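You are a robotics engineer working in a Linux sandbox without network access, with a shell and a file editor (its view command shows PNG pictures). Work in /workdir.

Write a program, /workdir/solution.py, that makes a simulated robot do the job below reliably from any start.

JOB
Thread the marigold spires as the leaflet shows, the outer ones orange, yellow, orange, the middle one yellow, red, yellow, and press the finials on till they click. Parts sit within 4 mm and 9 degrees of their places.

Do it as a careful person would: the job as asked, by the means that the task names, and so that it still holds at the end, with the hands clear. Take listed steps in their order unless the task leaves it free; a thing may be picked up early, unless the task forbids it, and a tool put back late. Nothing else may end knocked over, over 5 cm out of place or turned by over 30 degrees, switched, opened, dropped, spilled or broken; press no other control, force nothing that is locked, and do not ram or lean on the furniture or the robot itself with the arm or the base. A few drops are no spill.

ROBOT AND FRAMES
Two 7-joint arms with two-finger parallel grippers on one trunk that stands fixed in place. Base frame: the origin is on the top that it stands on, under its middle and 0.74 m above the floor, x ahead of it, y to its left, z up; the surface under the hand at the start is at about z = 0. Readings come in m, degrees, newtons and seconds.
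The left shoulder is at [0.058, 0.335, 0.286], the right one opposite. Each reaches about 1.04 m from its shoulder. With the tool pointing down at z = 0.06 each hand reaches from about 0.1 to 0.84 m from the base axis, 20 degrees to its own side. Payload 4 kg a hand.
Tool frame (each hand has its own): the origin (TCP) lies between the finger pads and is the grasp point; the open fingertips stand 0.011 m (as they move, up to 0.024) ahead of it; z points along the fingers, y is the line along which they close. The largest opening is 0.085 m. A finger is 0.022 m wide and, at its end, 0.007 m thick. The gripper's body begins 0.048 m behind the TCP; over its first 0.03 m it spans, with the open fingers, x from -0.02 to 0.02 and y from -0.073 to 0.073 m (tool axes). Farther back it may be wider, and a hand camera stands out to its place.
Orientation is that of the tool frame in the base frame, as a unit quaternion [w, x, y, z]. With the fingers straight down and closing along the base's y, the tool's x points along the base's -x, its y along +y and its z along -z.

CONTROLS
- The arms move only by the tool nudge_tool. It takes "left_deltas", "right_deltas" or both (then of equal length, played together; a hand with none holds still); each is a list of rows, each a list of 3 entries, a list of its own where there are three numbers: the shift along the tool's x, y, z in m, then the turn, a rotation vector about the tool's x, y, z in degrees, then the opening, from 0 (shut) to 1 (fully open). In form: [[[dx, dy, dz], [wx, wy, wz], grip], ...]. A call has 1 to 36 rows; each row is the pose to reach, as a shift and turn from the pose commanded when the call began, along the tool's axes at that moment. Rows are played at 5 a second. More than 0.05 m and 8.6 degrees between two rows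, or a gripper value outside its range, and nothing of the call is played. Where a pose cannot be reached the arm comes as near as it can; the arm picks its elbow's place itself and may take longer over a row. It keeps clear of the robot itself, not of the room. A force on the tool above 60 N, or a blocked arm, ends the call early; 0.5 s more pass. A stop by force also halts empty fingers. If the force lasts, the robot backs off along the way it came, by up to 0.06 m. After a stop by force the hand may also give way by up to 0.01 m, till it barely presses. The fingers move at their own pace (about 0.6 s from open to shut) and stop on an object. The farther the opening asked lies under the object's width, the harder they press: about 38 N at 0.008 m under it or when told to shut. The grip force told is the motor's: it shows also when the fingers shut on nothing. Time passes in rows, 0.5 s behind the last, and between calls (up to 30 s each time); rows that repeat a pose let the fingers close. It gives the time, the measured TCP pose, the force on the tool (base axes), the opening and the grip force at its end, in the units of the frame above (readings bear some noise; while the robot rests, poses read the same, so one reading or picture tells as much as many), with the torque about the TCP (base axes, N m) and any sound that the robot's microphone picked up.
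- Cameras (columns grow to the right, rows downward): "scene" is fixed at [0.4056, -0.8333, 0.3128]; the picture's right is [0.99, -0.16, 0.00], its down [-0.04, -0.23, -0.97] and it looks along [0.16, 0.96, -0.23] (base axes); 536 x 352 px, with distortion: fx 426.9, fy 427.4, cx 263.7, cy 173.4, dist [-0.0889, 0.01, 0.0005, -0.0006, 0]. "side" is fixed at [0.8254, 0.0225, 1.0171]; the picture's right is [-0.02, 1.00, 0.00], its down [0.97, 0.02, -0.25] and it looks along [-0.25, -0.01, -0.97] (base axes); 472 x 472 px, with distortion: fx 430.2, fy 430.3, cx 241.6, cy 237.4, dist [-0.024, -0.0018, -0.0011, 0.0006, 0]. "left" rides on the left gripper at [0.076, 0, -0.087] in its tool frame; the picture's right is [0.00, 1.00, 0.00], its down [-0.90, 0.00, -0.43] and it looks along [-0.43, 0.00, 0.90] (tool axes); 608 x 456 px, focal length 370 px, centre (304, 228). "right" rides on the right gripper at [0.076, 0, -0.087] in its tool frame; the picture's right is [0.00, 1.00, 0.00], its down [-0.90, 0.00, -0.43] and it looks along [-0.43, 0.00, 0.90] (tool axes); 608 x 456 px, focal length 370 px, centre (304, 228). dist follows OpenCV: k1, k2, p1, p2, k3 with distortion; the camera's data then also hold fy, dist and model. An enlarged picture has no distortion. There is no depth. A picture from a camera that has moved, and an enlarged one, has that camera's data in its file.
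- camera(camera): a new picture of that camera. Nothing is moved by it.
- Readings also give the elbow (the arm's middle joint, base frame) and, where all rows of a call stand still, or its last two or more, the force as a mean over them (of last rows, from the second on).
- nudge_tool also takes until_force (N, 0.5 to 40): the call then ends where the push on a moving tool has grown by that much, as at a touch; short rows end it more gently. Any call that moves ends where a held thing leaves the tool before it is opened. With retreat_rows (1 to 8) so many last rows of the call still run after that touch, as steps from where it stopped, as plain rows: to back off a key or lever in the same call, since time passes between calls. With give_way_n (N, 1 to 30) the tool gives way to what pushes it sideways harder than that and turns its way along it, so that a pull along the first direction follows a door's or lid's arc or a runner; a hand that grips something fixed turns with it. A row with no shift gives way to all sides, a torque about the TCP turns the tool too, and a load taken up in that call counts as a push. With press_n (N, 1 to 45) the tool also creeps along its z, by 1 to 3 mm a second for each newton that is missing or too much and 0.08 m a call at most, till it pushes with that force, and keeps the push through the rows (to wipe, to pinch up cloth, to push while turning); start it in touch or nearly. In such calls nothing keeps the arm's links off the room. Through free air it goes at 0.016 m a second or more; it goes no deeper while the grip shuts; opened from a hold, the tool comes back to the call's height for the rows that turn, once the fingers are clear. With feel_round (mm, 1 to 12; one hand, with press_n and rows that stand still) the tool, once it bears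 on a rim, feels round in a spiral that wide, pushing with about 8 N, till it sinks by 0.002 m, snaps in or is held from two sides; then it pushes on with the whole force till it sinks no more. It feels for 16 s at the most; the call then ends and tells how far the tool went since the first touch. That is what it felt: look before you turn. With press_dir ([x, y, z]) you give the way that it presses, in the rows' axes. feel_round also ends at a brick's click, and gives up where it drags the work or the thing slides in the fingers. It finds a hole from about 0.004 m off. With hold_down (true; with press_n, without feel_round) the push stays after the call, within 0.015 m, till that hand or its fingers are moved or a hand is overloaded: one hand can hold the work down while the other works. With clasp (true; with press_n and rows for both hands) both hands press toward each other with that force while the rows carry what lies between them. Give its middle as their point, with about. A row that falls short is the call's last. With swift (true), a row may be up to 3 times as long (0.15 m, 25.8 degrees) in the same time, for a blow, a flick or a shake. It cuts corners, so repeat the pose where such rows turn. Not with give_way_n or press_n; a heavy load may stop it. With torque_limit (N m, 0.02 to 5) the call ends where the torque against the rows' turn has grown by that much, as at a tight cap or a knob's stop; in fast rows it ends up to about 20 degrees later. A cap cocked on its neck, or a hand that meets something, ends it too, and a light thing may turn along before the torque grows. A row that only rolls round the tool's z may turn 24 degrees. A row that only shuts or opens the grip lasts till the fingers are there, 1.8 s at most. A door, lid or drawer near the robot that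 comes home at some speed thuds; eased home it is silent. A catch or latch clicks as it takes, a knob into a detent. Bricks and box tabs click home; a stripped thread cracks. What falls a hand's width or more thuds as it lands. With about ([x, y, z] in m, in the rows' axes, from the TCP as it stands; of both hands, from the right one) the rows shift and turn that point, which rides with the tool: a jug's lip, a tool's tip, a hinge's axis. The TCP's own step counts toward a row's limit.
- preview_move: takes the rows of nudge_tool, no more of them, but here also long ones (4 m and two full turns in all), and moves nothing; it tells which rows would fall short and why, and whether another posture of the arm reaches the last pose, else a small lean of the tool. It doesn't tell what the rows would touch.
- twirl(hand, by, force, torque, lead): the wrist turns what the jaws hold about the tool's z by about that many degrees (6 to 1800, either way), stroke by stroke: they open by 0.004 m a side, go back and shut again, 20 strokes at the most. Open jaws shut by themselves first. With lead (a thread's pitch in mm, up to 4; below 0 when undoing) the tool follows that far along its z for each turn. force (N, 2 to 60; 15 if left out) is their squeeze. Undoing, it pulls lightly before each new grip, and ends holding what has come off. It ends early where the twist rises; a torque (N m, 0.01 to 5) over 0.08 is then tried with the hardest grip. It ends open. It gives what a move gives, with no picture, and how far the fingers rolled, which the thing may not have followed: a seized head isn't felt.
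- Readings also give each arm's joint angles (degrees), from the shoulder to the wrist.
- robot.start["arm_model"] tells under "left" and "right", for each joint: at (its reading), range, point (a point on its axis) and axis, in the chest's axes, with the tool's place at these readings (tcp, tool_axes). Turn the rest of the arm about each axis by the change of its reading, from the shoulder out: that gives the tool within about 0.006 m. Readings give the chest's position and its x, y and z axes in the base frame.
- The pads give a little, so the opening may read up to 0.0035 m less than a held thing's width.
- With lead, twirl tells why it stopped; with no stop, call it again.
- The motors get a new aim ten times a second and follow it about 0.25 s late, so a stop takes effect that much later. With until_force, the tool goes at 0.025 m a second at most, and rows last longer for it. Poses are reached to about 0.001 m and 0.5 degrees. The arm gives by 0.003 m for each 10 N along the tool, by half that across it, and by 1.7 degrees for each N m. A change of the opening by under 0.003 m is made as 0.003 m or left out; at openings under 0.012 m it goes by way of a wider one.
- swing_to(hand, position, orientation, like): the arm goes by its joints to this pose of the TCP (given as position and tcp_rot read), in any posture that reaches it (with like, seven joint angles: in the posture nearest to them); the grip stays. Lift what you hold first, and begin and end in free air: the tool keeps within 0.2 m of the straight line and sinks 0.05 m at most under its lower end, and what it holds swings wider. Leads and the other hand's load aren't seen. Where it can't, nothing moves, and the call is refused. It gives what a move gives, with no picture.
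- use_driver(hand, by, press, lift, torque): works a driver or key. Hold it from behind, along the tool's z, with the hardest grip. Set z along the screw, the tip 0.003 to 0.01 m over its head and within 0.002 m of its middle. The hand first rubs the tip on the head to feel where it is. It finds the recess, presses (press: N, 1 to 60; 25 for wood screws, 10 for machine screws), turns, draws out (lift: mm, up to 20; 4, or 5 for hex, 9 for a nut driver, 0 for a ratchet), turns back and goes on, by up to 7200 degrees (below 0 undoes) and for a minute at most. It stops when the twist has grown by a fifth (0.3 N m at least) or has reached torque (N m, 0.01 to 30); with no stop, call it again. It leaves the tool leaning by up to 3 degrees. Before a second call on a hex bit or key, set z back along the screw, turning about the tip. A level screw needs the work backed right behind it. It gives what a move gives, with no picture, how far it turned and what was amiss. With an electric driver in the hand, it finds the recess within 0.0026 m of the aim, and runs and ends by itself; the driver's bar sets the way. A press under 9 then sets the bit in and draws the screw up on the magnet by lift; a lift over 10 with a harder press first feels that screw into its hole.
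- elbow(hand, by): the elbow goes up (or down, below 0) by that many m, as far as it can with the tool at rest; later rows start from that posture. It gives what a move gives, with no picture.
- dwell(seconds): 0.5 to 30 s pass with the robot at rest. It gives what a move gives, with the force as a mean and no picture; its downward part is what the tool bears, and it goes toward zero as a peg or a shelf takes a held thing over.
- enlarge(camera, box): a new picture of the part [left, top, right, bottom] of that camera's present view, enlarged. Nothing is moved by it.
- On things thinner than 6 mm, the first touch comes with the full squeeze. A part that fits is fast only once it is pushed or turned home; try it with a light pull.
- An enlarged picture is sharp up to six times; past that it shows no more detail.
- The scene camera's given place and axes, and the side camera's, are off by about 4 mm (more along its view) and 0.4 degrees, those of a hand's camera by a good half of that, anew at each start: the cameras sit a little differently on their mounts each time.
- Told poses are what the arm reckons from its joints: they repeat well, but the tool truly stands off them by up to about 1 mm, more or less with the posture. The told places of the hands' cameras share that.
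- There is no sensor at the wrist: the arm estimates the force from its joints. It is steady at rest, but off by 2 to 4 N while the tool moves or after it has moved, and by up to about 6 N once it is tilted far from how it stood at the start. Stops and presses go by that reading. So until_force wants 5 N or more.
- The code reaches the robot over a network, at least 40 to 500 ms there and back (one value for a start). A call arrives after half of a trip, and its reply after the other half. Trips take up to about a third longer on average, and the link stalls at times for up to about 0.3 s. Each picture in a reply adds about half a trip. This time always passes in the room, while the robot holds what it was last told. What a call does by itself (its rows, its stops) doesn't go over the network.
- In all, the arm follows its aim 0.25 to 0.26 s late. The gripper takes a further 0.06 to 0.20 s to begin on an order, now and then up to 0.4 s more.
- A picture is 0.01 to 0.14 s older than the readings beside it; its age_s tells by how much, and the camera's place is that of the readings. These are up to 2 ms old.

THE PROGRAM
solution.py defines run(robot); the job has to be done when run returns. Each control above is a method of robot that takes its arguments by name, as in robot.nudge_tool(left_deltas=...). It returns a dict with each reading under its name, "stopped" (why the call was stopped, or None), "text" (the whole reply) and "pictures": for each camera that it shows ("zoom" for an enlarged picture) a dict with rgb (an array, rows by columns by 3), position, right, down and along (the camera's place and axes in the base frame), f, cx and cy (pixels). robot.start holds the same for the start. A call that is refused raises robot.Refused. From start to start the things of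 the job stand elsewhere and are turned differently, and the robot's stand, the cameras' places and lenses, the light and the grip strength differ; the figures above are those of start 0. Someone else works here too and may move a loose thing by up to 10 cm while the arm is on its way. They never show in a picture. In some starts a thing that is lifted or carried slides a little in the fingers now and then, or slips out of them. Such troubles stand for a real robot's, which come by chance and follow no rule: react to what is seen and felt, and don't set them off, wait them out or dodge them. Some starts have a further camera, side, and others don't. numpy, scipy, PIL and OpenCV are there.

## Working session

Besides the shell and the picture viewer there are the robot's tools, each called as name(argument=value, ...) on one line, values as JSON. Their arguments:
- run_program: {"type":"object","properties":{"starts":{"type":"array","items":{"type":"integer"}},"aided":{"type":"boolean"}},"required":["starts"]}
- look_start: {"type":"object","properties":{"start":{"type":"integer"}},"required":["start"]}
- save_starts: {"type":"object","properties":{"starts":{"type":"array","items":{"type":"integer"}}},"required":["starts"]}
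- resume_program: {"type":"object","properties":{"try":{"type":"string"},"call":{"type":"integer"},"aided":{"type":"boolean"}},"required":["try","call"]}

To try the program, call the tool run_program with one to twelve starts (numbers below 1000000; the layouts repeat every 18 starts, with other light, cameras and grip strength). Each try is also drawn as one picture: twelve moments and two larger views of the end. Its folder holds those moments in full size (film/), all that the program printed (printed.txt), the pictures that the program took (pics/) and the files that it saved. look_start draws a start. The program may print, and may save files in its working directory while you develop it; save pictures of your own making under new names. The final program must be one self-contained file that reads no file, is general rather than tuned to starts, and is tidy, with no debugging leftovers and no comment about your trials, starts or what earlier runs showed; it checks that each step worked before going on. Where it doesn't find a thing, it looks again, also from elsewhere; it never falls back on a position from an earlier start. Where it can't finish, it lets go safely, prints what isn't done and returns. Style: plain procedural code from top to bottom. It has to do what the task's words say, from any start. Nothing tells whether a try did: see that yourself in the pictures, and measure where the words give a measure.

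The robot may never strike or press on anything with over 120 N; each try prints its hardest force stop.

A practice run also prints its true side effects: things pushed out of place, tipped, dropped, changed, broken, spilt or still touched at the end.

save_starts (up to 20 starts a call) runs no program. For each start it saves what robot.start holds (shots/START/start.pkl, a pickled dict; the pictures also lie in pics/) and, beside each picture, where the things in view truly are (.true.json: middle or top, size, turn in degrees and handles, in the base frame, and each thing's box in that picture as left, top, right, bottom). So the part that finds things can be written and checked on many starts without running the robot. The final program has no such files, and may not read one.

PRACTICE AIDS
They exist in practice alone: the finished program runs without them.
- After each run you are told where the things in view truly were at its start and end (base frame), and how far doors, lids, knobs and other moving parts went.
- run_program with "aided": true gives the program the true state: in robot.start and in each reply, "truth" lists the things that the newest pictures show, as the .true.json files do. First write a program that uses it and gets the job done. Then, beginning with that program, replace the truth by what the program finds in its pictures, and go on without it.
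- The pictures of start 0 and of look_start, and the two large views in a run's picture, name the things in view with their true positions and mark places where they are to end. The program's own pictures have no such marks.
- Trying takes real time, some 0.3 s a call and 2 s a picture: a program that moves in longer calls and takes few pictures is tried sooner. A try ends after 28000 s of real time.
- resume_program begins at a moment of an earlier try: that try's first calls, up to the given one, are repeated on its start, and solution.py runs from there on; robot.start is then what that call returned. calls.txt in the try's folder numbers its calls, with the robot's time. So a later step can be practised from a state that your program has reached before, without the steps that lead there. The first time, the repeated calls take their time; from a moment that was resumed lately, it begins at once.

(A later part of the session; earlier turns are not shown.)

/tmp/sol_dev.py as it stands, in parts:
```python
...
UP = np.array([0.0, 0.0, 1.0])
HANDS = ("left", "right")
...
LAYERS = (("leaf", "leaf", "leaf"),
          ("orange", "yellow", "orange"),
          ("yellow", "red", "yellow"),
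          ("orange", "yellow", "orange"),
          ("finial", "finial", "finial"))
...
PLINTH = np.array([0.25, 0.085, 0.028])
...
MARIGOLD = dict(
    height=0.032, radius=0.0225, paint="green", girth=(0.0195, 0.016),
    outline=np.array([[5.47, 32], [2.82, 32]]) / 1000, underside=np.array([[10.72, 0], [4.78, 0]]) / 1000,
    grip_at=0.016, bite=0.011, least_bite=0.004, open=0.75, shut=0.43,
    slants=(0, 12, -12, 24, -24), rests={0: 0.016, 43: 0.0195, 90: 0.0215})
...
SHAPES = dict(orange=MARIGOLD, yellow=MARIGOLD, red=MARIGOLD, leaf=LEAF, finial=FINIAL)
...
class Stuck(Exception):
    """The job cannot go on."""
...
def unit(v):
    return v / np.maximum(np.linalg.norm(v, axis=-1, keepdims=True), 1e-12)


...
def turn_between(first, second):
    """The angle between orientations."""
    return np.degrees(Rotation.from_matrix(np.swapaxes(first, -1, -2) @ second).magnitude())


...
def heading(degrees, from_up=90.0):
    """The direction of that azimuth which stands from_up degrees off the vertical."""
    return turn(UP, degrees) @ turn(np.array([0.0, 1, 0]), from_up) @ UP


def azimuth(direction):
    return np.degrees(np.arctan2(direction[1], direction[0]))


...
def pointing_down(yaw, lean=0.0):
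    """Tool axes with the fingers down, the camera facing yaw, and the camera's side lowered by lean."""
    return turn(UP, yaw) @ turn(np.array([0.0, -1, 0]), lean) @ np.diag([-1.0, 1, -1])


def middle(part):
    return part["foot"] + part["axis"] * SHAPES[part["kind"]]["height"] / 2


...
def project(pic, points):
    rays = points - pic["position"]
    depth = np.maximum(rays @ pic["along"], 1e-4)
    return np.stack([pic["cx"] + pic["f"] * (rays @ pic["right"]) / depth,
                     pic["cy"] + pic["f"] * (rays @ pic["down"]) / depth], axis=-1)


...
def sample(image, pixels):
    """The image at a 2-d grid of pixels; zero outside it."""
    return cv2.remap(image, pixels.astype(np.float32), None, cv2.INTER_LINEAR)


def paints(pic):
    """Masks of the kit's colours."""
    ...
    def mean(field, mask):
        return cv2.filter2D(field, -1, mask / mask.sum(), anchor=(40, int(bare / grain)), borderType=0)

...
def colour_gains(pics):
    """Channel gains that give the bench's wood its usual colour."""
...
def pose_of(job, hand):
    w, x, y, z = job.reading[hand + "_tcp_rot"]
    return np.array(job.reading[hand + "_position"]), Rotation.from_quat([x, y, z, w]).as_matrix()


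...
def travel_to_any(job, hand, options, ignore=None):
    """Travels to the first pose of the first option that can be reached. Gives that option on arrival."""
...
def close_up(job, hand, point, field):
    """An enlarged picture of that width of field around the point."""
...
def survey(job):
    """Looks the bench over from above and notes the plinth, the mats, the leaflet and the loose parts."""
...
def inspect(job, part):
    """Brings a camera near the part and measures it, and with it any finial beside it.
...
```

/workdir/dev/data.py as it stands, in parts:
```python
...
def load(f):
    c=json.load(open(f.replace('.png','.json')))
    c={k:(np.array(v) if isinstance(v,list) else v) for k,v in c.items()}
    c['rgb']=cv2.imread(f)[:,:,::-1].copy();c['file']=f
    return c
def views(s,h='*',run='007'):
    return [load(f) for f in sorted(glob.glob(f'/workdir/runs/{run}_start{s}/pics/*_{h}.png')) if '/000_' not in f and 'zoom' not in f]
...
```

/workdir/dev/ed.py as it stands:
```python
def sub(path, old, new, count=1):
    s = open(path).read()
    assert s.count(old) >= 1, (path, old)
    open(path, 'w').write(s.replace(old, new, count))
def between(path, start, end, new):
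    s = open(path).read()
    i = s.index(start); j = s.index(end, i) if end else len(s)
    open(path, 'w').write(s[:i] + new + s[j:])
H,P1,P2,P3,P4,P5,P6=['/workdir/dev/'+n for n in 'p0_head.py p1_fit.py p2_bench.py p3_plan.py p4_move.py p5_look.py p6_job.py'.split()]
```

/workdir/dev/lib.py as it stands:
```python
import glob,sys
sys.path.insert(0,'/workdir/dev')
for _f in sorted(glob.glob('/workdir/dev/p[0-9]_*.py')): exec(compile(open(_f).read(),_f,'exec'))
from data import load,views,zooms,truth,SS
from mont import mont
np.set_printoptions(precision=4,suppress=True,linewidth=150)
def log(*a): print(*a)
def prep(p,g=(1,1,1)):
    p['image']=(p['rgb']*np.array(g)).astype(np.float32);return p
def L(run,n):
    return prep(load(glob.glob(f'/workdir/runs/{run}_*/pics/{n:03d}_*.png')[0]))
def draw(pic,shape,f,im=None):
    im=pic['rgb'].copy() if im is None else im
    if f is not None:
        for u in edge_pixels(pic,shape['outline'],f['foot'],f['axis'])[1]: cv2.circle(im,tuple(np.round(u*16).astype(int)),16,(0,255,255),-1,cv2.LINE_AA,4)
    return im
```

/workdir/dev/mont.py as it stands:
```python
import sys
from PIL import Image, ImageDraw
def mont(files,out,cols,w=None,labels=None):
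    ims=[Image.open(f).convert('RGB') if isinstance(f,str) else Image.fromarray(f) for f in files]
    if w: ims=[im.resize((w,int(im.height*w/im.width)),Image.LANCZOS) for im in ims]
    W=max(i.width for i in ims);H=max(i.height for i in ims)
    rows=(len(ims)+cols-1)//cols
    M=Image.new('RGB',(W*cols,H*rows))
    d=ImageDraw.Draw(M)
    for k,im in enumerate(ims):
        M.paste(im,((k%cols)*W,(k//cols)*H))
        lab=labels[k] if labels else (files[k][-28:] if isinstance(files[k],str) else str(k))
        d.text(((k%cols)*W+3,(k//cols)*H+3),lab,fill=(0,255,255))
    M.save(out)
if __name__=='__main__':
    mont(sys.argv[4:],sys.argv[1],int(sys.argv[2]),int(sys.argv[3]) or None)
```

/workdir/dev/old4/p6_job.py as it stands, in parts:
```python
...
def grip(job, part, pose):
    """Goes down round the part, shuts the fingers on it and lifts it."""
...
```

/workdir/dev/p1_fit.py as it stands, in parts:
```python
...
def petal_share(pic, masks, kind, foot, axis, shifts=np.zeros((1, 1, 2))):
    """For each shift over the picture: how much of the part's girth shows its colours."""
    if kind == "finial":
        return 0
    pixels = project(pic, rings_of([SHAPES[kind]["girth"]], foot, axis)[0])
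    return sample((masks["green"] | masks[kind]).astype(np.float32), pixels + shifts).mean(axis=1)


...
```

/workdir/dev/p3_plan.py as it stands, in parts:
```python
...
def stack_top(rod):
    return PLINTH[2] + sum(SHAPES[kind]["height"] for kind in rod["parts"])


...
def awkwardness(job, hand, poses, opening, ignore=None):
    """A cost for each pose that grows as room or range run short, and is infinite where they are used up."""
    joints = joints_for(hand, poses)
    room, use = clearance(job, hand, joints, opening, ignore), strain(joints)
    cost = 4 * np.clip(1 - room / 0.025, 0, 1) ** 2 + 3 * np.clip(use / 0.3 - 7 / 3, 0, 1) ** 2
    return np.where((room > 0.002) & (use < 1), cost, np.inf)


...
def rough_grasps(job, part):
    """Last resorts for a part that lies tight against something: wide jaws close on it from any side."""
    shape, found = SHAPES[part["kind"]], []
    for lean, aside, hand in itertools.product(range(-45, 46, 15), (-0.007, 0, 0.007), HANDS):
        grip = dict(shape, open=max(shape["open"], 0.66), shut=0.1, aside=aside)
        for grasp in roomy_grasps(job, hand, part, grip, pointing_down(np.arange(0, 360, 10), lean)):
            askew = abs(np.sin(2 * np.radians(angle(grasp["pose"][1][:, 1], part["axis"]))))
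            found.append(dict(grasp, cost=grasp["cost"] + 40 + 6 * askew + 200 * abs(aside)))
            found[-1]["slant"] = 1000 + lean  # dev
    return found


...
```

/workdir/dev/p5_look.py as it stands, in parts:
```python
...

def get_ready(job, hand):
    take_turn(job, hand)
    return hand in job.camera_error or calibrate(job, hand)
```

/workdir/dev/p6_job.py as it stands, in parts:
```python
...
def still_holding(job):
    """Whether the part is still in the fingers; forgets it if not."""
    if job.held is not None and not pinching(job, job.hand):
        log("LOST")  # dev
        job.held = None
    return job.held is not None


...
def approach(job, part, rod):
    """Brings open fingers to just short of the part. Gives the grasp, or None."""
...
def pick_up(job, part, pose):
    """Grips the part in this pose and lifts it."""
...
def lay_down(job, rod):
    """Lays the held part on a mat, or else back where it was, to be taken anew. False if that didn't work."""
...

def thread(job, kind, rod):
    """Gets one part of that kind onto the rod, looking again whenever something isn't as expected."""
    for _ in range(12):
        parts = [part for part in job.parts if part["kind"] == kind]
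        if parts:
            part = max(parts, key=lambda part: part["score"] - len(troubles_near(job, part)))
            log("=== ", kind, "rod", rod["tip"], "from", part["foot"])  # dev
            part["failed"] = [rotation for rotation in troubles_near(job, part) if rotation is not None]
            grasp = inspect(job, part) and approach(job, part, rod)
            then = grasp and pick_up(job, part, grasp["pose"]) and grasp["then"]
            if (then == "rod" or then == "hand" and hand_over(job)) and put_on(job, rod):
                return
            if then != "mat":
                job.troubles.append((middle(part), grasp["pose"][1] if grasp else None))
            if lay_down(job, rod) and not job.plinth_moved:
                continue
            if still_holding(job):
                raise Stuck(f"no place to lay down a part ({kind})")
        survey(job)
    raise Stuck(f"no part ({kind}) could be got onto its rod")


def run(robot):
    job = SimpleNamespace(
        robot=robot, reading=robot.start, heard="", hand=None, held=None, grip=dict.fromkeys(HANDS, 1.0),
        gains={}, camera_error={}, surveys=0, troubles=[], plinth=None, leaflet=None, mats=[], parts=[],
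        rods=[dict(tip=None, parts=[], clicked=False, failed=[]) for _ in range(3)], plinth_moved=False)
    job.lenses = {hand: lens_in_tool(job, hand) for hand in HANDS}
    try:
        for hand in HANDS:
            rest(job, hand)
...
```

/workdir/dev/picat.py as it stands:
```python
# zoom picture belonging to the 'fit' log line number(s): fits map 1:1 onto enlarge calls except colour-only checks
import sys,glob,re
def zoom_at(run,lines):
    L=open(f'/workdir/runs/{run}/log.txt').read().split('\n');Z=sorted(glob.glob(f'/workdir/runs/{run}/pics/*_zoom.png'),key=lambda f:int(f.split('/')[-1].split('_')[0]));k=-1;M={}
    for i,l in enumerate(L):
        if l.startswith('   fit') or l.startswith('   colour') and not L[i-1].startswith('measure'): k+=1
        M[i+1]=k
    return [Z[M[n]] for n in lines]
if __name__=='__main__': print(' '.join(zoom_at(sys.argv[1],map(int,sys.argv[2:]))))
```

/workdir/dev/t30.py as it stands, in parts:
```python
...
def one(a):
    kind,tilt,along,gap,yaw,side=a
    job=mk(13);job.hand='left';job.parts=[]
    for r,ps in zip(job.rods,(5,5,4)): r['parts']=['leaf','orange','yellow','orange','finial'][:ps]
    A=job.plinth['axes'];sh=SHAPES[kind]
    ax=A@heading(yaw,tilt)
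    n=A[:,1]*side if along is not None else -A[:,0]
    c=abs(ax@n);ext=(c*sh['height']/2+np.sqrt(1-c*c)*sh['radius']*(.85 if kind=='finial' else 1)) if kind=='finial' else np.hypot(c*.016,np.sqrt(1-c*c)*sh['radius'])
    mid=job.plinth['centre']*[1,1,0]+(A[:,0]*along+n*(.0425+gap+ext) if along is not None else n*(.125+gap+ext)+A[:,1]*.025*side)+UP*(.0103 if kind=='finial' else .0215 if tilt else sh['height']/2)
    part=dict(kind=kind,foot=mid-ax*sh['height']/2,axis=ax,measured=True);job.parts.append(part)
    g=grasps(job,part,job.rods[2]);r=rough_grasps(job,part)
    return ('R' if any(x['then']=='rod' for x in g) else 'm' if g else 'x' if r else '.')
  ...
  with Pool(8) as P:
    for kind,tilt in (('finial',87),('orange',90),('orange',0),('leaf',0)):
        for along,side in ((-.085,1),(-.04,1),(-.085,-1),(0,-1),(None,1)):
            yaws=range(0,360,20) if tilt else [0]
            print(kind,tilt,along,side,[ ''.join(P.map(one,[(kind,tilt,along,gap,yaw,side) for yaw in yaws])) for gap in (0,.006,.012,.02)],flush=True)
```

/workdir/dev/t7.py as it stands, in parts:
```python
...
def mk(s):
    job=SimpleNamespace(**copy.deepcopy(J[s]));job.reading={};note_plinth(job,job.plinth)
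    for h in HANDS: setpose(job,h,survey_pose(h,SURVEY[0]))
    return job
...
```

```bash
cd /workdir/dev; python3 - <<'EOF'
from ed import *
sub(P3,'(-0.007, 0, 0.007)','np.linspace(-0.01, 0.01, 5)')
sub('t30.py','c=abs(ax@n);','c=min(abs(ax@n),1);')
sub('t30.py',"(('finial',87),('orange',90),('orange',0),('leaf',0))","(('finial',87),)")
sub('t30.py',"(0,.006,.012,.02)","(-.002,0,)")
EOF
time python3 t30.py; cat t20.py; cat data.py | head -40
```

```text
[0.534  0.0953 0.014 ] [0.2346 0.2499 0.0786]
finial 87 -0.085 1 ['.xxxRRxxx.xxxxxxxx', '.xxmRRmxx.xxxmmxxx']
finial 87 -0.04 1 ['.xxxRRxxx.xxxxxxxx', 'xxxmRRmxxxxxxmmxxx']
finial 87 -0.085 -1 ['.xxxxxxxx.xxxmmxxx', '.xxxmmxxx.xxmmmmxx']
finial 87 0 -1 ['.xxxxxxxx.xxxmmxxx', '.xxxmmxxx.xxmmmmxx']
finial 87 None 1 ['mxxxxxxxmRmxxxxxxx', 'mxxxxxxxRRRxxxxxxx']
# replay the logged close-ups of parts through the new measure; compare with the logged truth
from lib import *
import lib,re,sys,time
from picat import zoom_at
LOG=[];lib.log=lambda *a:LOG.append(a)
def replay(run,pick):
    n,s=run.split('_start');Lg=open(f'/workdir/runs/{run}/log.txt').read().split('\n');Z=zoom_at(run,range(1,len(Lg)+1));cam={};G={}
    for i,l in enumerate(Lg):
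        if l.startswith(('move','swing ')) and l.split()[1] in HANDS: hand=l.split()[1]
        if l.startswith('calibrate'): cam[l.split()[1]]=np.array(eval(re.findall(r'\[.*?\]',l)[2]))/1000
        case=pick(Lg,i)
        if case:
            G.setdefault(hand,None)
            if G[hand] is None: G[hand]=colour_gains(views(s,hand,n)[:7])
            p=load(Z[i]);p['position']=p['position']+np.column_stack([p['right'],p['down'],p['along']])@cam[hand];prep(p,G[hand])
            lib.close_up=lambda *a:p;part,known,info=case;LOG.clear()
            seen=measure(SimpleNamespace(truth=None),hand,part,known)
            yield i+1,p,part,seen,info,[a for a in LOG if a[0]=='   fit']
def look(Lg,i):
    if Lg[i].startswith('   fit') and not any(x.startswith('   fit') for x in Lg[i+1:i+3] if 0):
        js=[j for j in range(i) if Lg[j].startswith('LOOK')]
        if js and not Lg[i+1].startswith('   fit') and 'finial' not in Lg[i+1]:
            w=Lg[js[-1]].split();c=np.array(eval(re.findall(r'\[.*?\]',Lg[js[-1]])[0]))
            return dict(kind=w[1],foot=c*[1,1,0]+[.002,-.002,.008],axis=UP),False,(c,int(w[-1]))
if __name__=='__main__':
  ims=[]
  for s in(0,26,33):
    for n,p,part,seen,(c,t),f in replay(f'018_start{s}',look):
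        print(s,n,part['kind'],'true tilt',t,'->',seen and('tilt %.0f'%angle(seen['axis'],UP),((middle(seen)-c)*1e3).round(1),'view %.0f'%angle(p['position']-c,seen['axis'])),f[0][3:])
import json,glob,numpy as np,cv2,sys
sys.path.insert(0,'/workdir/dev')
from truth import truth
def load(f):
    c=json.load(open(f.replace('.png','.json')))
    c={k:(np.array(v) if isinstance(v,list) else v) for k,v in c.items()}
    c['rgb']=cv2.imread(f)[:,:,::-1].copy();c['file']=f
    return c
def views(s,h='*',run='007'):
    return [load(f) for f in sorted(glob.glob(f'/workdir/runs/{run}_start{s}/pics/*_{h}.png')) if '/000_' not in f and 'zoom' not in f]
def zooms(s,run='007'):
    return [load(f) for f in sorted(glob.glob(f'/workdir/runs/{run}_start{s}/pics/*_zoom.png'))]
def proj(c,P):
    d=np.array(P)-c['position'];z=d@c['along']
    return np.array([c['cx']+c['f']*(d@c['right'])/z,c['cy']+c['f']*(d@c['down'])/z])
SS=[1,2,3,8,11,14,15,17]
real	0m55.728s
user	1m41.507s
sys	0m8.507s
```

```bash
cd /workdir/dev; python3 - <<'EOF'
from ed import *
sub(P3,'range(-45, 46, 15)','range(-40, 41, 10)')
sub('t30.py',"range(0,360,20)","(0,5,175,180,185,355)")
EOF
time python3 t30.py; cd ..; for s in 42 43 45; do grep -n -B3 -A3 "no way" runs/029_start$s/log.txt | cut -c1-190 | head -30; echo; done
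```

```text
[0.534  0.0953 0.014 ] [0.2346 0.2499 0.0786]
finial 87 -0.085 1 ['.xx.xx', 'xxxxxx']
finial 87 -0.04 1 ['xxxxxx', 'xxxxxx']
finial 87 -0.085 -1 ['......', '......']
finial 87 0 -1 ['.xx.xx', 'xxxxxx']
finial 87 None 1 ['mmRRRm', 'mmRRRm']
79-move right 3 [0.4064, -0.3231, 0.0673] err [0.3, 0.1, 0.6] 0.0 F [-0.7, -0.3, -1.2] 0.054 19.6 [-9, 35, -1, 113, -14, 45, -21] eo=0.01  t=118
80-move right 2 [0.4067, -0.323, 0.13] err [0.2, -0.1, -0.1] 0.2 F [-0.5, 0.5, 1.6] 0.054 19.1 [-8, 28, 0, 110, -12, 56, -24] eo=0.00  t=119
81-swing right [0.3907, -0.0466, 0.26] err [38.6, -125.8, -63.3] dq [49, -8, 0, -19, 12, 13, -77] off [-23, 1, 1, 13, -9, -11, 38] dt=2.9 ['heard: thud', 'stopped (right hand): the held thin
82:no way right [0.4111, -0.0288, 0.2148]
83-LOST
84-swing right [0.4, -0.46, 0.4] err [-0.1, -0.3, -0.2] dq [-38, -14, -1, -21, 9, 33, 83] off [0, 0, 2, 0, 0, 0, 1] dt=5.2  t=128
85-move left 7 [0.34, 0.235, 0.39] err [0.2, -0.2, -0.4] 0.2 F [0.2, 0.7, -0.3] 0.0852 0.0 [-9, -5, -28, 96, 1, 85, -44] eo=0.02  t=130
--
192-measure leaf [0.1877, -0.1709, 0.0142] tilt 20.3 az 134 truth 
193-   colour 0.91
194-swing left [0.42, 0.2, 0.36] err [-0.2, 0.7, 0.2] dq [-54, -28, 0, 0, 0, 28, 54] off [0, 0, 2, 0, 0, 0, 1] dt=7.3  t=240
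195:no way left [0.1825, -0.1654, 0.0768]
196-swing left [0.42, 0.2, 0.36] err [-0.2, 0.2, -0.1] dq [0, 0, -2, 0, 0, 0, -1] off [0, 0, 2, 0, 0, 0, 1] dt=1.4  t=241
197:no way left [0.1836, -0.1638, 0.0782]
198-swing left [0.42, 0.2, 0.36] err [-0.2, 0.2, -0.1] dq [0, 0, -2, 0, 0, 0, -1] off [0, 0, 2, 0, 0, 0, 1] dt=1.3  t=242
199:no way left [0.1809, -0.1666, 0.0773]
200-swing left [0.1864, -0.1567, 0.13] err [0.0, -0.3, -0.2] dq [54, 21, -2, 18, -2, -51, -43] off [-1, 0, -1, 1, 1, 0, -1] dt=3.7  t=246
201-move left 3 [0.1864, -0.1567, 0.0777] err [-0.2, -0.1, 0.1] 0.3 F [0.5, 1.7, -0.5] 0.0732 0.0 [74, 35, -1, 108, -2, 24, -63] eo=0.01  t=247
202-   fit [0.1893, -0.1732, 0.0069] [-0.2444, 0.2509, 0.9367] petals 1.00 agree 0.92 painted 1.00

622-move right 3 [0.3953, -0.3274, 0.0783] err [-0.7, 0.1, -0.3] 0.1 F [1.7, -0.1, -0.2] 0.0217 31.7 [-5, 42, -3, 100, -2, 66, 157] eo=0.01  t=630
623-move right 2 [0.3946, -0.3273, 0.13] err [0.1, -0.4, 0.3] 0.1 F [1.1, -1.1, 0.4] 0.0217 31.9 [-4, 36, -2, 98, -3, 73, 157] eo=0.01  t=632
624-swing right [0.42, -0.2, 0.36] err [0.2, -0.1, 0.3] dq [25, -27, 2, -12, 3, 11, -177] off [0, 0, 2, 0, 0, 0, 2] dt=9.7  t=642
625:no way right [0.4311, 0.0578, 0.1981]
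626-swing right [0.42, -0.2, 0.36] err [0.2, -0.2, 0.1] dq [0, 0, -2, 0, 0, 0, -2] off [0, 0, 2, 1, 0, 0, 2] dt=1.1  t=643
627:no way right [0.4368, 0.0613, 0.1981]
628-REFUSED right [0.4364, 0.0358, 0.26] [68.0, 57.0, 0.0, 52.0, 47.0, 110.0, 52.0]
629-swing right [0.42, -0.2, 0.36] err [0.2, -0.2, 0.1] dq [0, 0, -2, -1, 0, 0, -2] off [0, 0, 2, 1, 0, 0, 2] dt=1.1  t=644
630-REFUSED right [0.4364, 0.0358, 0.26] [68.0, 57.0, 0.0, 52.0, 47.0, 110.0, 52.0]
631:no way right [0.4628, 0.0619, 0.1981]
632-swing right [0.3639, -0.0351, 0.2936] err [-0.0, -0.1, -0.1] dq [-3, 7, -1, 18, -43, -15, -11] off [-2, 0, -1, 0, 1, 0, 0] dt=3.1  t=647
633-swing right [0.4231, 0.0158, 0.26] err [-0.0, -0.2, -0.4] dq [-1, 7, 0, 17, -44, -15, -11] off [-2, 0, -1, 0, 1, 0, 0] dt=3.2  t=650
634-move right 3 [0.4231, 0.0158, 0.1981] err [-0.2, 0.4, 0.7] 0.4 F [-0.6, 0.9, -0.3] 0.0213 31.8 [12, 32, -2, 126, -95, 54, -26] eo=0.01  t=654

565-===  finial rod [0.4703, -0.0106, 0.15] from [0.1911, -0.1793, 0.0165]
566-move left 1 [0.4875, 0.1582, 0.22] err [-0.2, 0.0, -0.3] 0.0 F [0.3, 0.3, -1.3] 0.0355 0.0 [22, 25, -1, 90, 2, 65, 97] eo=0.01  t=562
567-swing left [0.42, 0.2, 0.36] err [0.3, 0.5, 0.0] dq [-1, -16, 1, -5, -1, 20, -117] off [1, 0, 2, 0, 0, 0, 1] dt=6.6  t=568
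568:no way left [0.1955, -0.1998, 0.1381]
569-swing left [0.42, 0.2, 0.36] err [0.2, 0.5, 0.1] dq [-1, 0, -2, 0, 0, 0, -1] off [1, 0, 2, 0, 0, 0, 1] dt=1.1  t=569
570:no way left [0.1955, -0.1998, 0.1381]
571-swing left [0.1893, -0.1754, 0.18] err [-0.2, -0.5, 0.4] dq [55, 26, -2, -6, 0, -20, 124] off [0, -1, 0, 1, 0, 0, 0] dt=7.2  t=576
572-move left 3 [0.1955, -0.1998, 0.1381] err [0.1, -0.1, -1.2] 0.3 F [1.0, 0.6, 1.4] 0.0355 0.1 [76, 41, 1, 79, -1, 60, 106] eo=0.00  t=578
573-   fit [0.1924, -0.1996, 0.0085] [-0.725, -0.667, -0.1717] petals 0.00 agree 0.29 painted 0.22
--
720-move left 3 [0.1598, -0.2124, 0.068] err [0.1, -0.3, 0.0] 0.0 F [-0.1, 0.0, -0.1] 0.0215 33.4 [74, 48, -3, 80, -7, 54, -5] eo=0.01  t=746
721-layings [(-2.6, [0.47, -0.194, 0.02], [0.5, 0.86, 0.05]), (-2.3, [0.47, -0.194, 0.021], [-0.86, -0.5, 0.05]), (-2.2, [0.47, -0.194, 0.021], [-1.0, 0.0, 0.05])]
722-move left 2 [0.1532, -0.1761, 0.13] err [-0.7, 0.8, 0.1] 0.0 F [1.0, 1.3, 1.1] 0.0075 0.0 [73, 39, -3, 86, -7, 57, -6] eo=0.01 ['stopped in row 2 (left hand): the held thing left the too
723:no way left [0.4717, -0.1911, 0.0781]
724-LOST
725-move left 2 [0.1525, -0.1753, 0.18] err [0.2, -0.1, -29.5] 0.0 F [0.2, -0.1, -0.3] 0.0075 0.1 [73, 37, -3, 84, -7, 60, -6] eo=0.01 ['stopped in row 1 (left hand): the held thing left the
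726-withdraw straight up

real	0m20.816s
user	0m38.550s
sys	0m2.501s
```

```bash
cd /workdir/dev; ls -d ../runs/0{1[5-9],2}*_start* | xargs -n1 basename | tr '\n' ' '; cat > t31.py <<'EOF'
# collect the pictures taken after each placing
from lib import *
import re,pickle,os
from picat import zoom_at
out=[]
for d in sorted(glob.glob('/workdir/runs/02[1349]_start*')):
    run=os.path.basename(d);n,s=run.split('_start')
    if not os.path.exists(d+'/log.txt'): continue
    Lg=open(d+'/log.txt').read().split('\n')
    try: Z=zoom_at(run,range(1,len(Lg)+1))
    except Exception as e: print(run,e);continue
    cam={};G={};rods=[];tip=None
    for i,l in enumerate(Lg):
        if l.startswith(('move','swing ')) and l.split()[1] in HANDS: hand=l.split()[1]
        if l.startswith('calibrate'): cam[l.split()[1]]=np.array(eval(re.findall(r'\[.*?\]',l)[2]))/1000
        if l.startswith('==='): kind=l.split()[1]
        if l.startswith('rod ['): tip=np.array(eval(re.findall(r'\[.*?\]',l)[0]));tip[2]=.15
        if l.startswith('   colour') and Lg[i-1].startswith('move') and Lg[i+1].startswith('===') and kind!='finial' and float(l.split()[1])>.42:
            k=len(rods);rods.append((kind,tip))
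            if k>=12 or LAYERS[k//3][k%3]!=kind: print(run,'order');break
            if hand not in G: G[hand]=colour_gains(views(s,hand,n)[:7])
            state=[dict(tip=[r[1] for r in rods[j::3]][-1],parts=[r[0] for r in rods[j::3]]) for j in range(min(3,k+1))]
            out.append(dict(run=run,file=Z[i],cam=cam[hand],gain=G[hand],rods=state,number=k%3))
pickle.dump(out,open('stacks.pkl','wb'));print(len(out))
EOF
python3 t31.py
```

```text
015_start14 016_start1 016_start14 016_start23 016_start24 016_start26 017_start27 017_start28 017_start29 017_start30 017_start31 017_start33 017_start34 018_start0 018_start26 018_start33 019_start0 019_start27 019_start33 020_start0 020_start13 020_start28 021_start0 021_start28 022_start2 022_start5 022_start9 023_start9 024_start35 024_start36 024_start37 024_start38 024_start39 024_start40 025_start38 026_start38 027_start38 028_start38 029_start41 029_start42 029_start43 029_start44 029_start45 029_start46 029_start47 029_start48 029_start49 029_start50 216
```

```bash
cd /workdir/dev; cat > t32.py <<'EOF'
from lib import *
import pickle,sys
S=pickle.load(open('stacks.pkl','rb'))
def threaded(rod):
    heights=np.cumsum([PLINTH[2]]+[SHAPES[kind]["height"] for kind in rod["parts"]])
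    return [dict(kind=kind,foot=rod["tip"]*[1,1,0]+z*UP,axis=UP) for kind,z in zip(rod["parts"],heights)]
def misfit(pic,masks,part,others,dbg=None):
    steps=np.arange(-36,37)*0.001
    x,y=np.meshgrid(steps,steps);eye=pic["position"];toward=unit(eye-middle(part))
    side=unit(np.cross(UP,toward));points=middle(part)+x[...,None]*side+y[...,None]*np.cross(toward,side)
    pixels,rays=project(pic,points),unit(points-eye)
    shown=sample(np.ones(pic["rgb"].shape[:2],np.float32),pixels)>.99
    for other in others:
        to=middle(other)-eye
        if np.linalg.norm(to)<np.linalg.norm(middle(part)-eye) or other["kind"]==part["kind"]:
            hit=np.linalg.norm(np.cross(rays,to),axis=-1)<SHAPES[other["kind"]]["radius"]+.002
            if np.linalg.norm(to)>np.linalg.norm(middle(part)-eye): hit&=np.hypot(x,y)>.021
            shown&=~hit
    own=sample(masks[part["kind"]].astype(np.float32),pixels)>.5
    reach=np.hypot(x/.0225,y/np.hypot(.0225*toward[2],.016*np.hypot(*toward[:2])))
    missing=(shown&~own&(reach<.88)&(reach>.55)).sum();extra=(shown&own&(reach>1.12)).sum()
    return missing,extra,(shown&(reach<.88)&(reach>.55)).sum(),np.degrees(np.arcsin(toward[2]))
def pic_of(c):
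    p=load(c['file']);p['position']=p['position']+np.column_stack([p['right'],p['down'],p['along']])@c['cam'];return prep(p,c['gain'])
if __name__=='__main__':
  R=[]
  for c in S:
    rod=c['rods'][c['number']]
    if len(rod['parts'])<2: continue
    p=pic_of(c);m=paints(p);allp=[q for r in c['rods'] for q in threaded(r)]
    for k,part in enumerate(threaded(rod)):
        if k==0: continue
        oth=[q for q in allp if np.linalg.norm(q['foot']-part['foot'])>1e-6]
        r=misfit(p,m,part,oth)
        sh=[sum(misfit(p,m,dict(part,foot=part['foot']+d*heading(a)),oth)[:2]) for d in(.007,.015) for a in range(0,360,90)]
        R.append((r[0]+r[1],c['run'],c['file'][-12:-9],len(rod['parts'])-1-k,part['kind'],*map(int,r),list(map(int,sh))))
  R.sort(key=lambda r:-r[0])
  for r in R[:14]: print(r)
  for depth in range(3):
    A=np.array([r[0] for r in R if r[3]==depth]);B=np.array([r[-1] for r in R if r[3]==depth])
    print(depth,np.percentile(A,[50,90,99,100]),'7mm',np.percentile(B[:,:4],[5,25,50]),'15mm',np.percentile(B[:,4:],[5,25,50]))
EOF
python3 t32.py
```

```text
(np.int64(255), '024_start40', '376', 0, 'yellow', 33, 222, 688, 54, [670, 550, 415, 384, 1240, 980, 890, 730])
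(np.int64(113), '024_start38', '462', 1, 'yellow', 2, 111, 125, 67, [30, 348, 350, 148, 280, 396, 567, 305])
(np.int64(99), '024_start35', '311', 0, 'yellow', 2, 97, 712, 62, [543, 157, 309, 526, 1101, 682, 921, 1009])
(np.int64(99), '029_start42', '473', 0, 'yellow', 16, 83, 688, 55, [481, 386, 161, 455, 986, 988, 615, 1033])
(np.int64(92), '029_start47', '310', 0, 'yellow', 21, 71, 684, 55, [467, 507, 217, 308, 985, 1079, 654, 869])
(np.int64(86), '024_start38', '311', 0, 'yellow', 5, 81, 712, 61, [542, 420, 147, 432, 1047, 1044, 651, 1007])
(np.int64(83), '029_start41', '320', 0, 'yellow', 18, 65, 692, 56, [439, 208, 381, 430, 979, 641, 989, 964])
(np.int64(81), '029_start49', '312', 0, 'yellow', 23, 58, 712, 62, [399, 402, 300, 352, 998, 1029, 805, 868])
(np.int64(78), '029_start43', '302', 0, 'yellow', 21, 57, 688, 55, [431, 393, 331, 238, 1017, 934, 849, 695])
(np.int64(77), '021_start0', '396', 0, 'orange', 0, 77, 732, 71, [307, 455, 497, 273, 1018, 1022, 1053, 854])
(np.int64(72), '021_start0', '487', 0, 'yellow', 16, 56, 712, 62, [396, 422, 291, 327, 1000, 1034, 791, 861])
(np.int64(71), '029_start50', '342', 0, 'yellow', 1, 70, 708, 61, [431, 478, 405, 189, 1048, 994, 1036, 707])
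(np.int64(70), '029_start48', '367', 0, 'yellow', 11, 59, 712, 61, [352, 273, 475, 393, 994, 748, 1045, 927])
(np.int64(68), '024_start40', '406', 0, 'orange', 39, 29, 688, 55, [211, 303, 361, 209, 654, 748, 797, 711])
0 [ 36.  64.  99. 255.] 7mm [178.7  248.75 317.  ] 15mm [601.35 760.75 886.5 ]
1 [  6.    25.9   50.79 113.  ] 7mm [ 48.   93.  137.5] 15mm [192. 313. 365.]
2 [ 3.   12.1  35.05 43.  ] 7mm [ 8. 55. 94.] 15mm [ 49.5 149.5 259.5]
```

```bash
cd /workdir/dev; python3 - <<'EOF'
from ed import *
sub(P5,'''def get_ready(''','''def shows_stack(pics, rod, stack):
    """Whether each marigold of that stack shows its colour all along the near side of its girth."""
    steps = np.linspace(-0.006, 0.006, 9)
    feet = rod["tip"] * [1, 1, 0] + np.array(list(itertools.product(steps, steps, [PLINTH[2]])))
    tops, shares = np.cumsum([SHAPES[kind]["height"] for kind in stack]), [np.ones(len(feet))]
    for pic in pics:
        masks, spokes = paints(pic), heading(azimuth(pic["position"] - rod["tip"]) + np.arange(-105, 106, 5))
        for kind, top in zip(stack, tops):
            if kind != "leaf":
                girth = feet[:, None] + (top - MARIGOLD["height"] / 2) * UP + MARIGOLD["girth"][0] * spokes
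                shares.append(sample(masks[kind].astype(np.float32), project(pic, girth)).mean(axis=1))
    log("   stack", stack, np.array(shares)[1:, np.min(shares, axis=0).argmax()].round(2), (feet[np.min(shares, axis=0).argmax()] - rod["tip"])[:2] * 1000)  # dev
    return np.min(shares, axis=0).max() > 0.75


def look_over(job, rod):
    """Looks at a spire from two sides and gives its parts, one of which may be gone. None if one sits askew."""
    hand, centre, parts, pics = job.hand, rod["tip"] - 0.06 * UP, rod["parts"], []
    yaws = azimuth(job.plinth["axes"][:, 1]) + np.add.outer([0, 180], np.arange(-50, 51, 10)).ravel()
    rotations = pointing_down(yaws, 30)
    poses = [(centre - 0.15 * rotation[:, 2], rotation) for rotation in rotations]
    costs = awkwardness(job, hand, poses, job.grip[hand]) + turn_between(pose_of(job, hand)[1], rotations) / 150
    for _ in range(2):
        if travel_to_any(job, hand, [[poses[i]] for i in np.argsort(costs) if np.isfinite(costs[i])]):
            pics.append(close_up(job, hand, centre, 0.17))
            log("   fit none: spire picture")  # dev
            costs += 8 * np.abs(rotations[:, :, 1] @ pose_of(job, hand)[1][:, 1])
    stacks = [parts] + [parts[:i] + parts[i + 1:] for i in range(len(parts) - 1)]
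    return next((stack for stack in stacks if shows_stack(pics, rod, stack)), None)


def get_ready(''')
sub(P6,'''def run(robot):''','''def take_off(job, rod):
    """Takes the top part off a rod, if it is still there, and lays it on a mat."""
    parts, rod["parts"] = rod["parts"], rod["parts"][:-1]
    part = dict(kind=parts[-1], foot=rod["tip"] * [1, 1, 0] + stack_top(rod) * UP, axis=UP)
    log("=== take off", part["kind"], part["foot"])  # dev
    if inspect(job, part):
        grasp = approach(job, part, rod)
        if not (grasp and pick_up(job, part, grasp["pose"])):
            rod["parts"] = parts
        elif not lay_down(job, rod) and still_holding(job):
            raise Stuck(f"no place to lay down a part ({part['kind']})")


def put_right(job, rod):
    """Checks a threaded spire. If a part is out of place, strips it down to there and threads it anew."""
    wanted = rod["parts"]
    for attempt in range(8):
        shown = look_over(job, rod)
        if shown is not None:
            rod["parts"] = shown
            if shown == wanted[:len(shown)]:
                break
        if attempt == 0:
            survey(job)  # it may only be that the plinth was moved
        else:
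            take_off(job, rod)
    else:
        raise Stuck("a spire could not be put right")
    if rod["parts"] != wanted:
        survey(job)
    for kind in wanted[len(rod["parts"]):]:
        thread(job, kind, rod)


def run(robot):''')
sub(P6,'''                thread(job, kind, rod)
    except''','''                if kind == "finial":
                    put_right(job, rod)
                thread(job, kind, rod)
    except''')
EOF
cat > t33.py <<'EOF'
from t7 import *
for s in range(18):
    job=mk(s);job.parts=[p for p in job.parts if p['kind']=='finial'];row=[]
    for r in job.rods: r['parts']=['leaf','orange','yellow','orange']
    for rod in job.rods:
        for hand in HANDS:
            yaws = azimuth(job.plinth["axes"][:, 1]) + np.add.outer([0, 180], np.arange(-50, 51, 10)).ravel()
            R=pointing_down(yaws,30);poses=[(rod['tip']-.06*UP-.15*r[:,2],r) for r in R]
            c=awkwardness(job,hand,poses,.75);i=c.argmin();c2=c+8*np.abs(R[:,:,1]@R[i][:,1]);j=c2.argmin()
            row.append('%d/%.0f/%d'%(np.isfinite(c).sum(),c[i]+c[j],min((yaws[i]-yaws[j])%180,(yaws[j]-yaws[i])%180)))
        rod['parts']=rod['parts']+['finial']
    print(s,row)
EOF
python3 t33.py
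```

```text
0 ['13/0/70', '13/1/90', '14/1/90', '12/1/80', '15/0/90', '11/3/90']
1 ['10/0/50', '20/1/90', '12/0/50', '18/1/80', '12/0/90', '17/0/80']
2 ['15/0/60', '12/0/90', '19/0/70', '12/0/90', '22/0/90', '12/0/90']
3 ['13/0/50', '7/2/50', '18/0/70', '10/1/60', '22/0/80', '9/0/60']
4 ['15/2/80', '14/2/80', '15/3/90', '11/0/80', '14/1/80', '8/0/80']
5 ['12/0/80', '10/0/90', '16/0/70', '10/0/90', '19/0/60', '10/0/90']
6 ['11/0/90', '19/0/90', '11/0/90', '14/0/90', '11/0/90', '10/0/90']
7 ['15/0/50', '11/0/90', '20/0/60', '10/0/90', '22/0/80', '10/0/90']
8 ['12/1/80', '15/1/80', '12/1/90', '14/0/70', '12/0/90', '12/1/80']
9 ['13/0/79', '14/0/80', '13/0/89', '13/1/80', '14/0/89', '10/1/60']
10 ['10/0/90', '18/0/90', '10/0/90', '13/0/90', '9/1/90', '9/0/90']
11 ['11/0/80', '11/0/90', '12/1/70', '10/1/90', '14/1/90', '10/1/80']
12 ['9/1/90', '10/0/90', '12/1/80', '10/0/90', '14/1/70', '10/0/90']
13 ['12/1/80', '11/1/90', '13/0/80', '10/1/90', '13/2/90', '8/3/70']
14 ['13/0/70', '9/0/90', '14/2/90', '9/1/90', '16/0/80', '9/1/80']
15 ['12/0/70', '10/0/90', '16/0/60', '9/0/90', '20/0/50', '10/0/90']
16 ['16/0/60', '10/0/90', '20/0/60', '10/0/90', '22/0/70', '10/0/90']
17 ['14/0/50', '9/0/60', '19/0/60', '10/0/90', '22/0/80', '10/0/90']
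```

```bash
cd /workdir; ls; ls dev; wc -l dev/p*.py; cat dev/build.sh
```

```text
__pycache__
dev
pics
runs
shots
solution.py
start0
build.sh
cal.py
col.py
data.py
e50.py
e51.py
e52.py
e53.py
e54.py
e55.py
e56.py
e57.py
e58.py
ed.py
ev.sh
jobs.pkl
kin.py
leaf.png
lib.py
m1.png
m2.png
m3.png
mkjobs.py
mont.py
old3
old4
old5
old6
p0_head.py
p1_fit.py
p2_bench.py
p3_plan.py
p4_move.py
p5_look.py
p6_job.py
picat.py
probe5.py
probelib.py
rep.py
rodnew.py
rodpics.pkl
rodset.pkl
rodset.py
stacks.pkl
t1.py
t10.py
t11.py
t12.py
t13.py
t14.py
t15.py
t16.py
t17.py
t18.py
t19.py
t2.py
t20.py
t21.py
t22.py
t3.py
t30.py
t31.py
t32.py
t33.py
t4.py
t5.py
t6.py
t7.py
t8.py
t9.py
truth.py
x_drop.py
x_flip.py
x_palm.py
  150 dev/p0_head.py
  258 dev/p1_fit.py
  149 dev/p2_bench.py
  321 dev/p3_plan.py
  185 dev/p4_move.py
  226 dev/p5_look.py
  340 dev/p6_job.py
    9 dev/picat.py
  106 dev/probe5.py
   41 dev/probelib.py
 1785 total
#!/bin/bash
# build.sh [final|survey|dev]
cd /workdir
if [ "$1" = final ]; then cat dev/p[0-9]_*.py | grep -v '# dev$' | python3 -c "
import sys,re
print(re.sub(r'\n{4,}','\n\n\n',sys.stdin.read()).rstrip())" > ${2:-solution.py}
else (cat dev/p[0-9]_*.py; echo "STAGE = '$1'"; [ "$1" = test ] && cat dev/x_$2.py; true) > solution.py; fi
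O=solution.py; [ "$1" = final ] && O=${2:-solution.py}; python3 -m py_compile $O && wc -l $O
```

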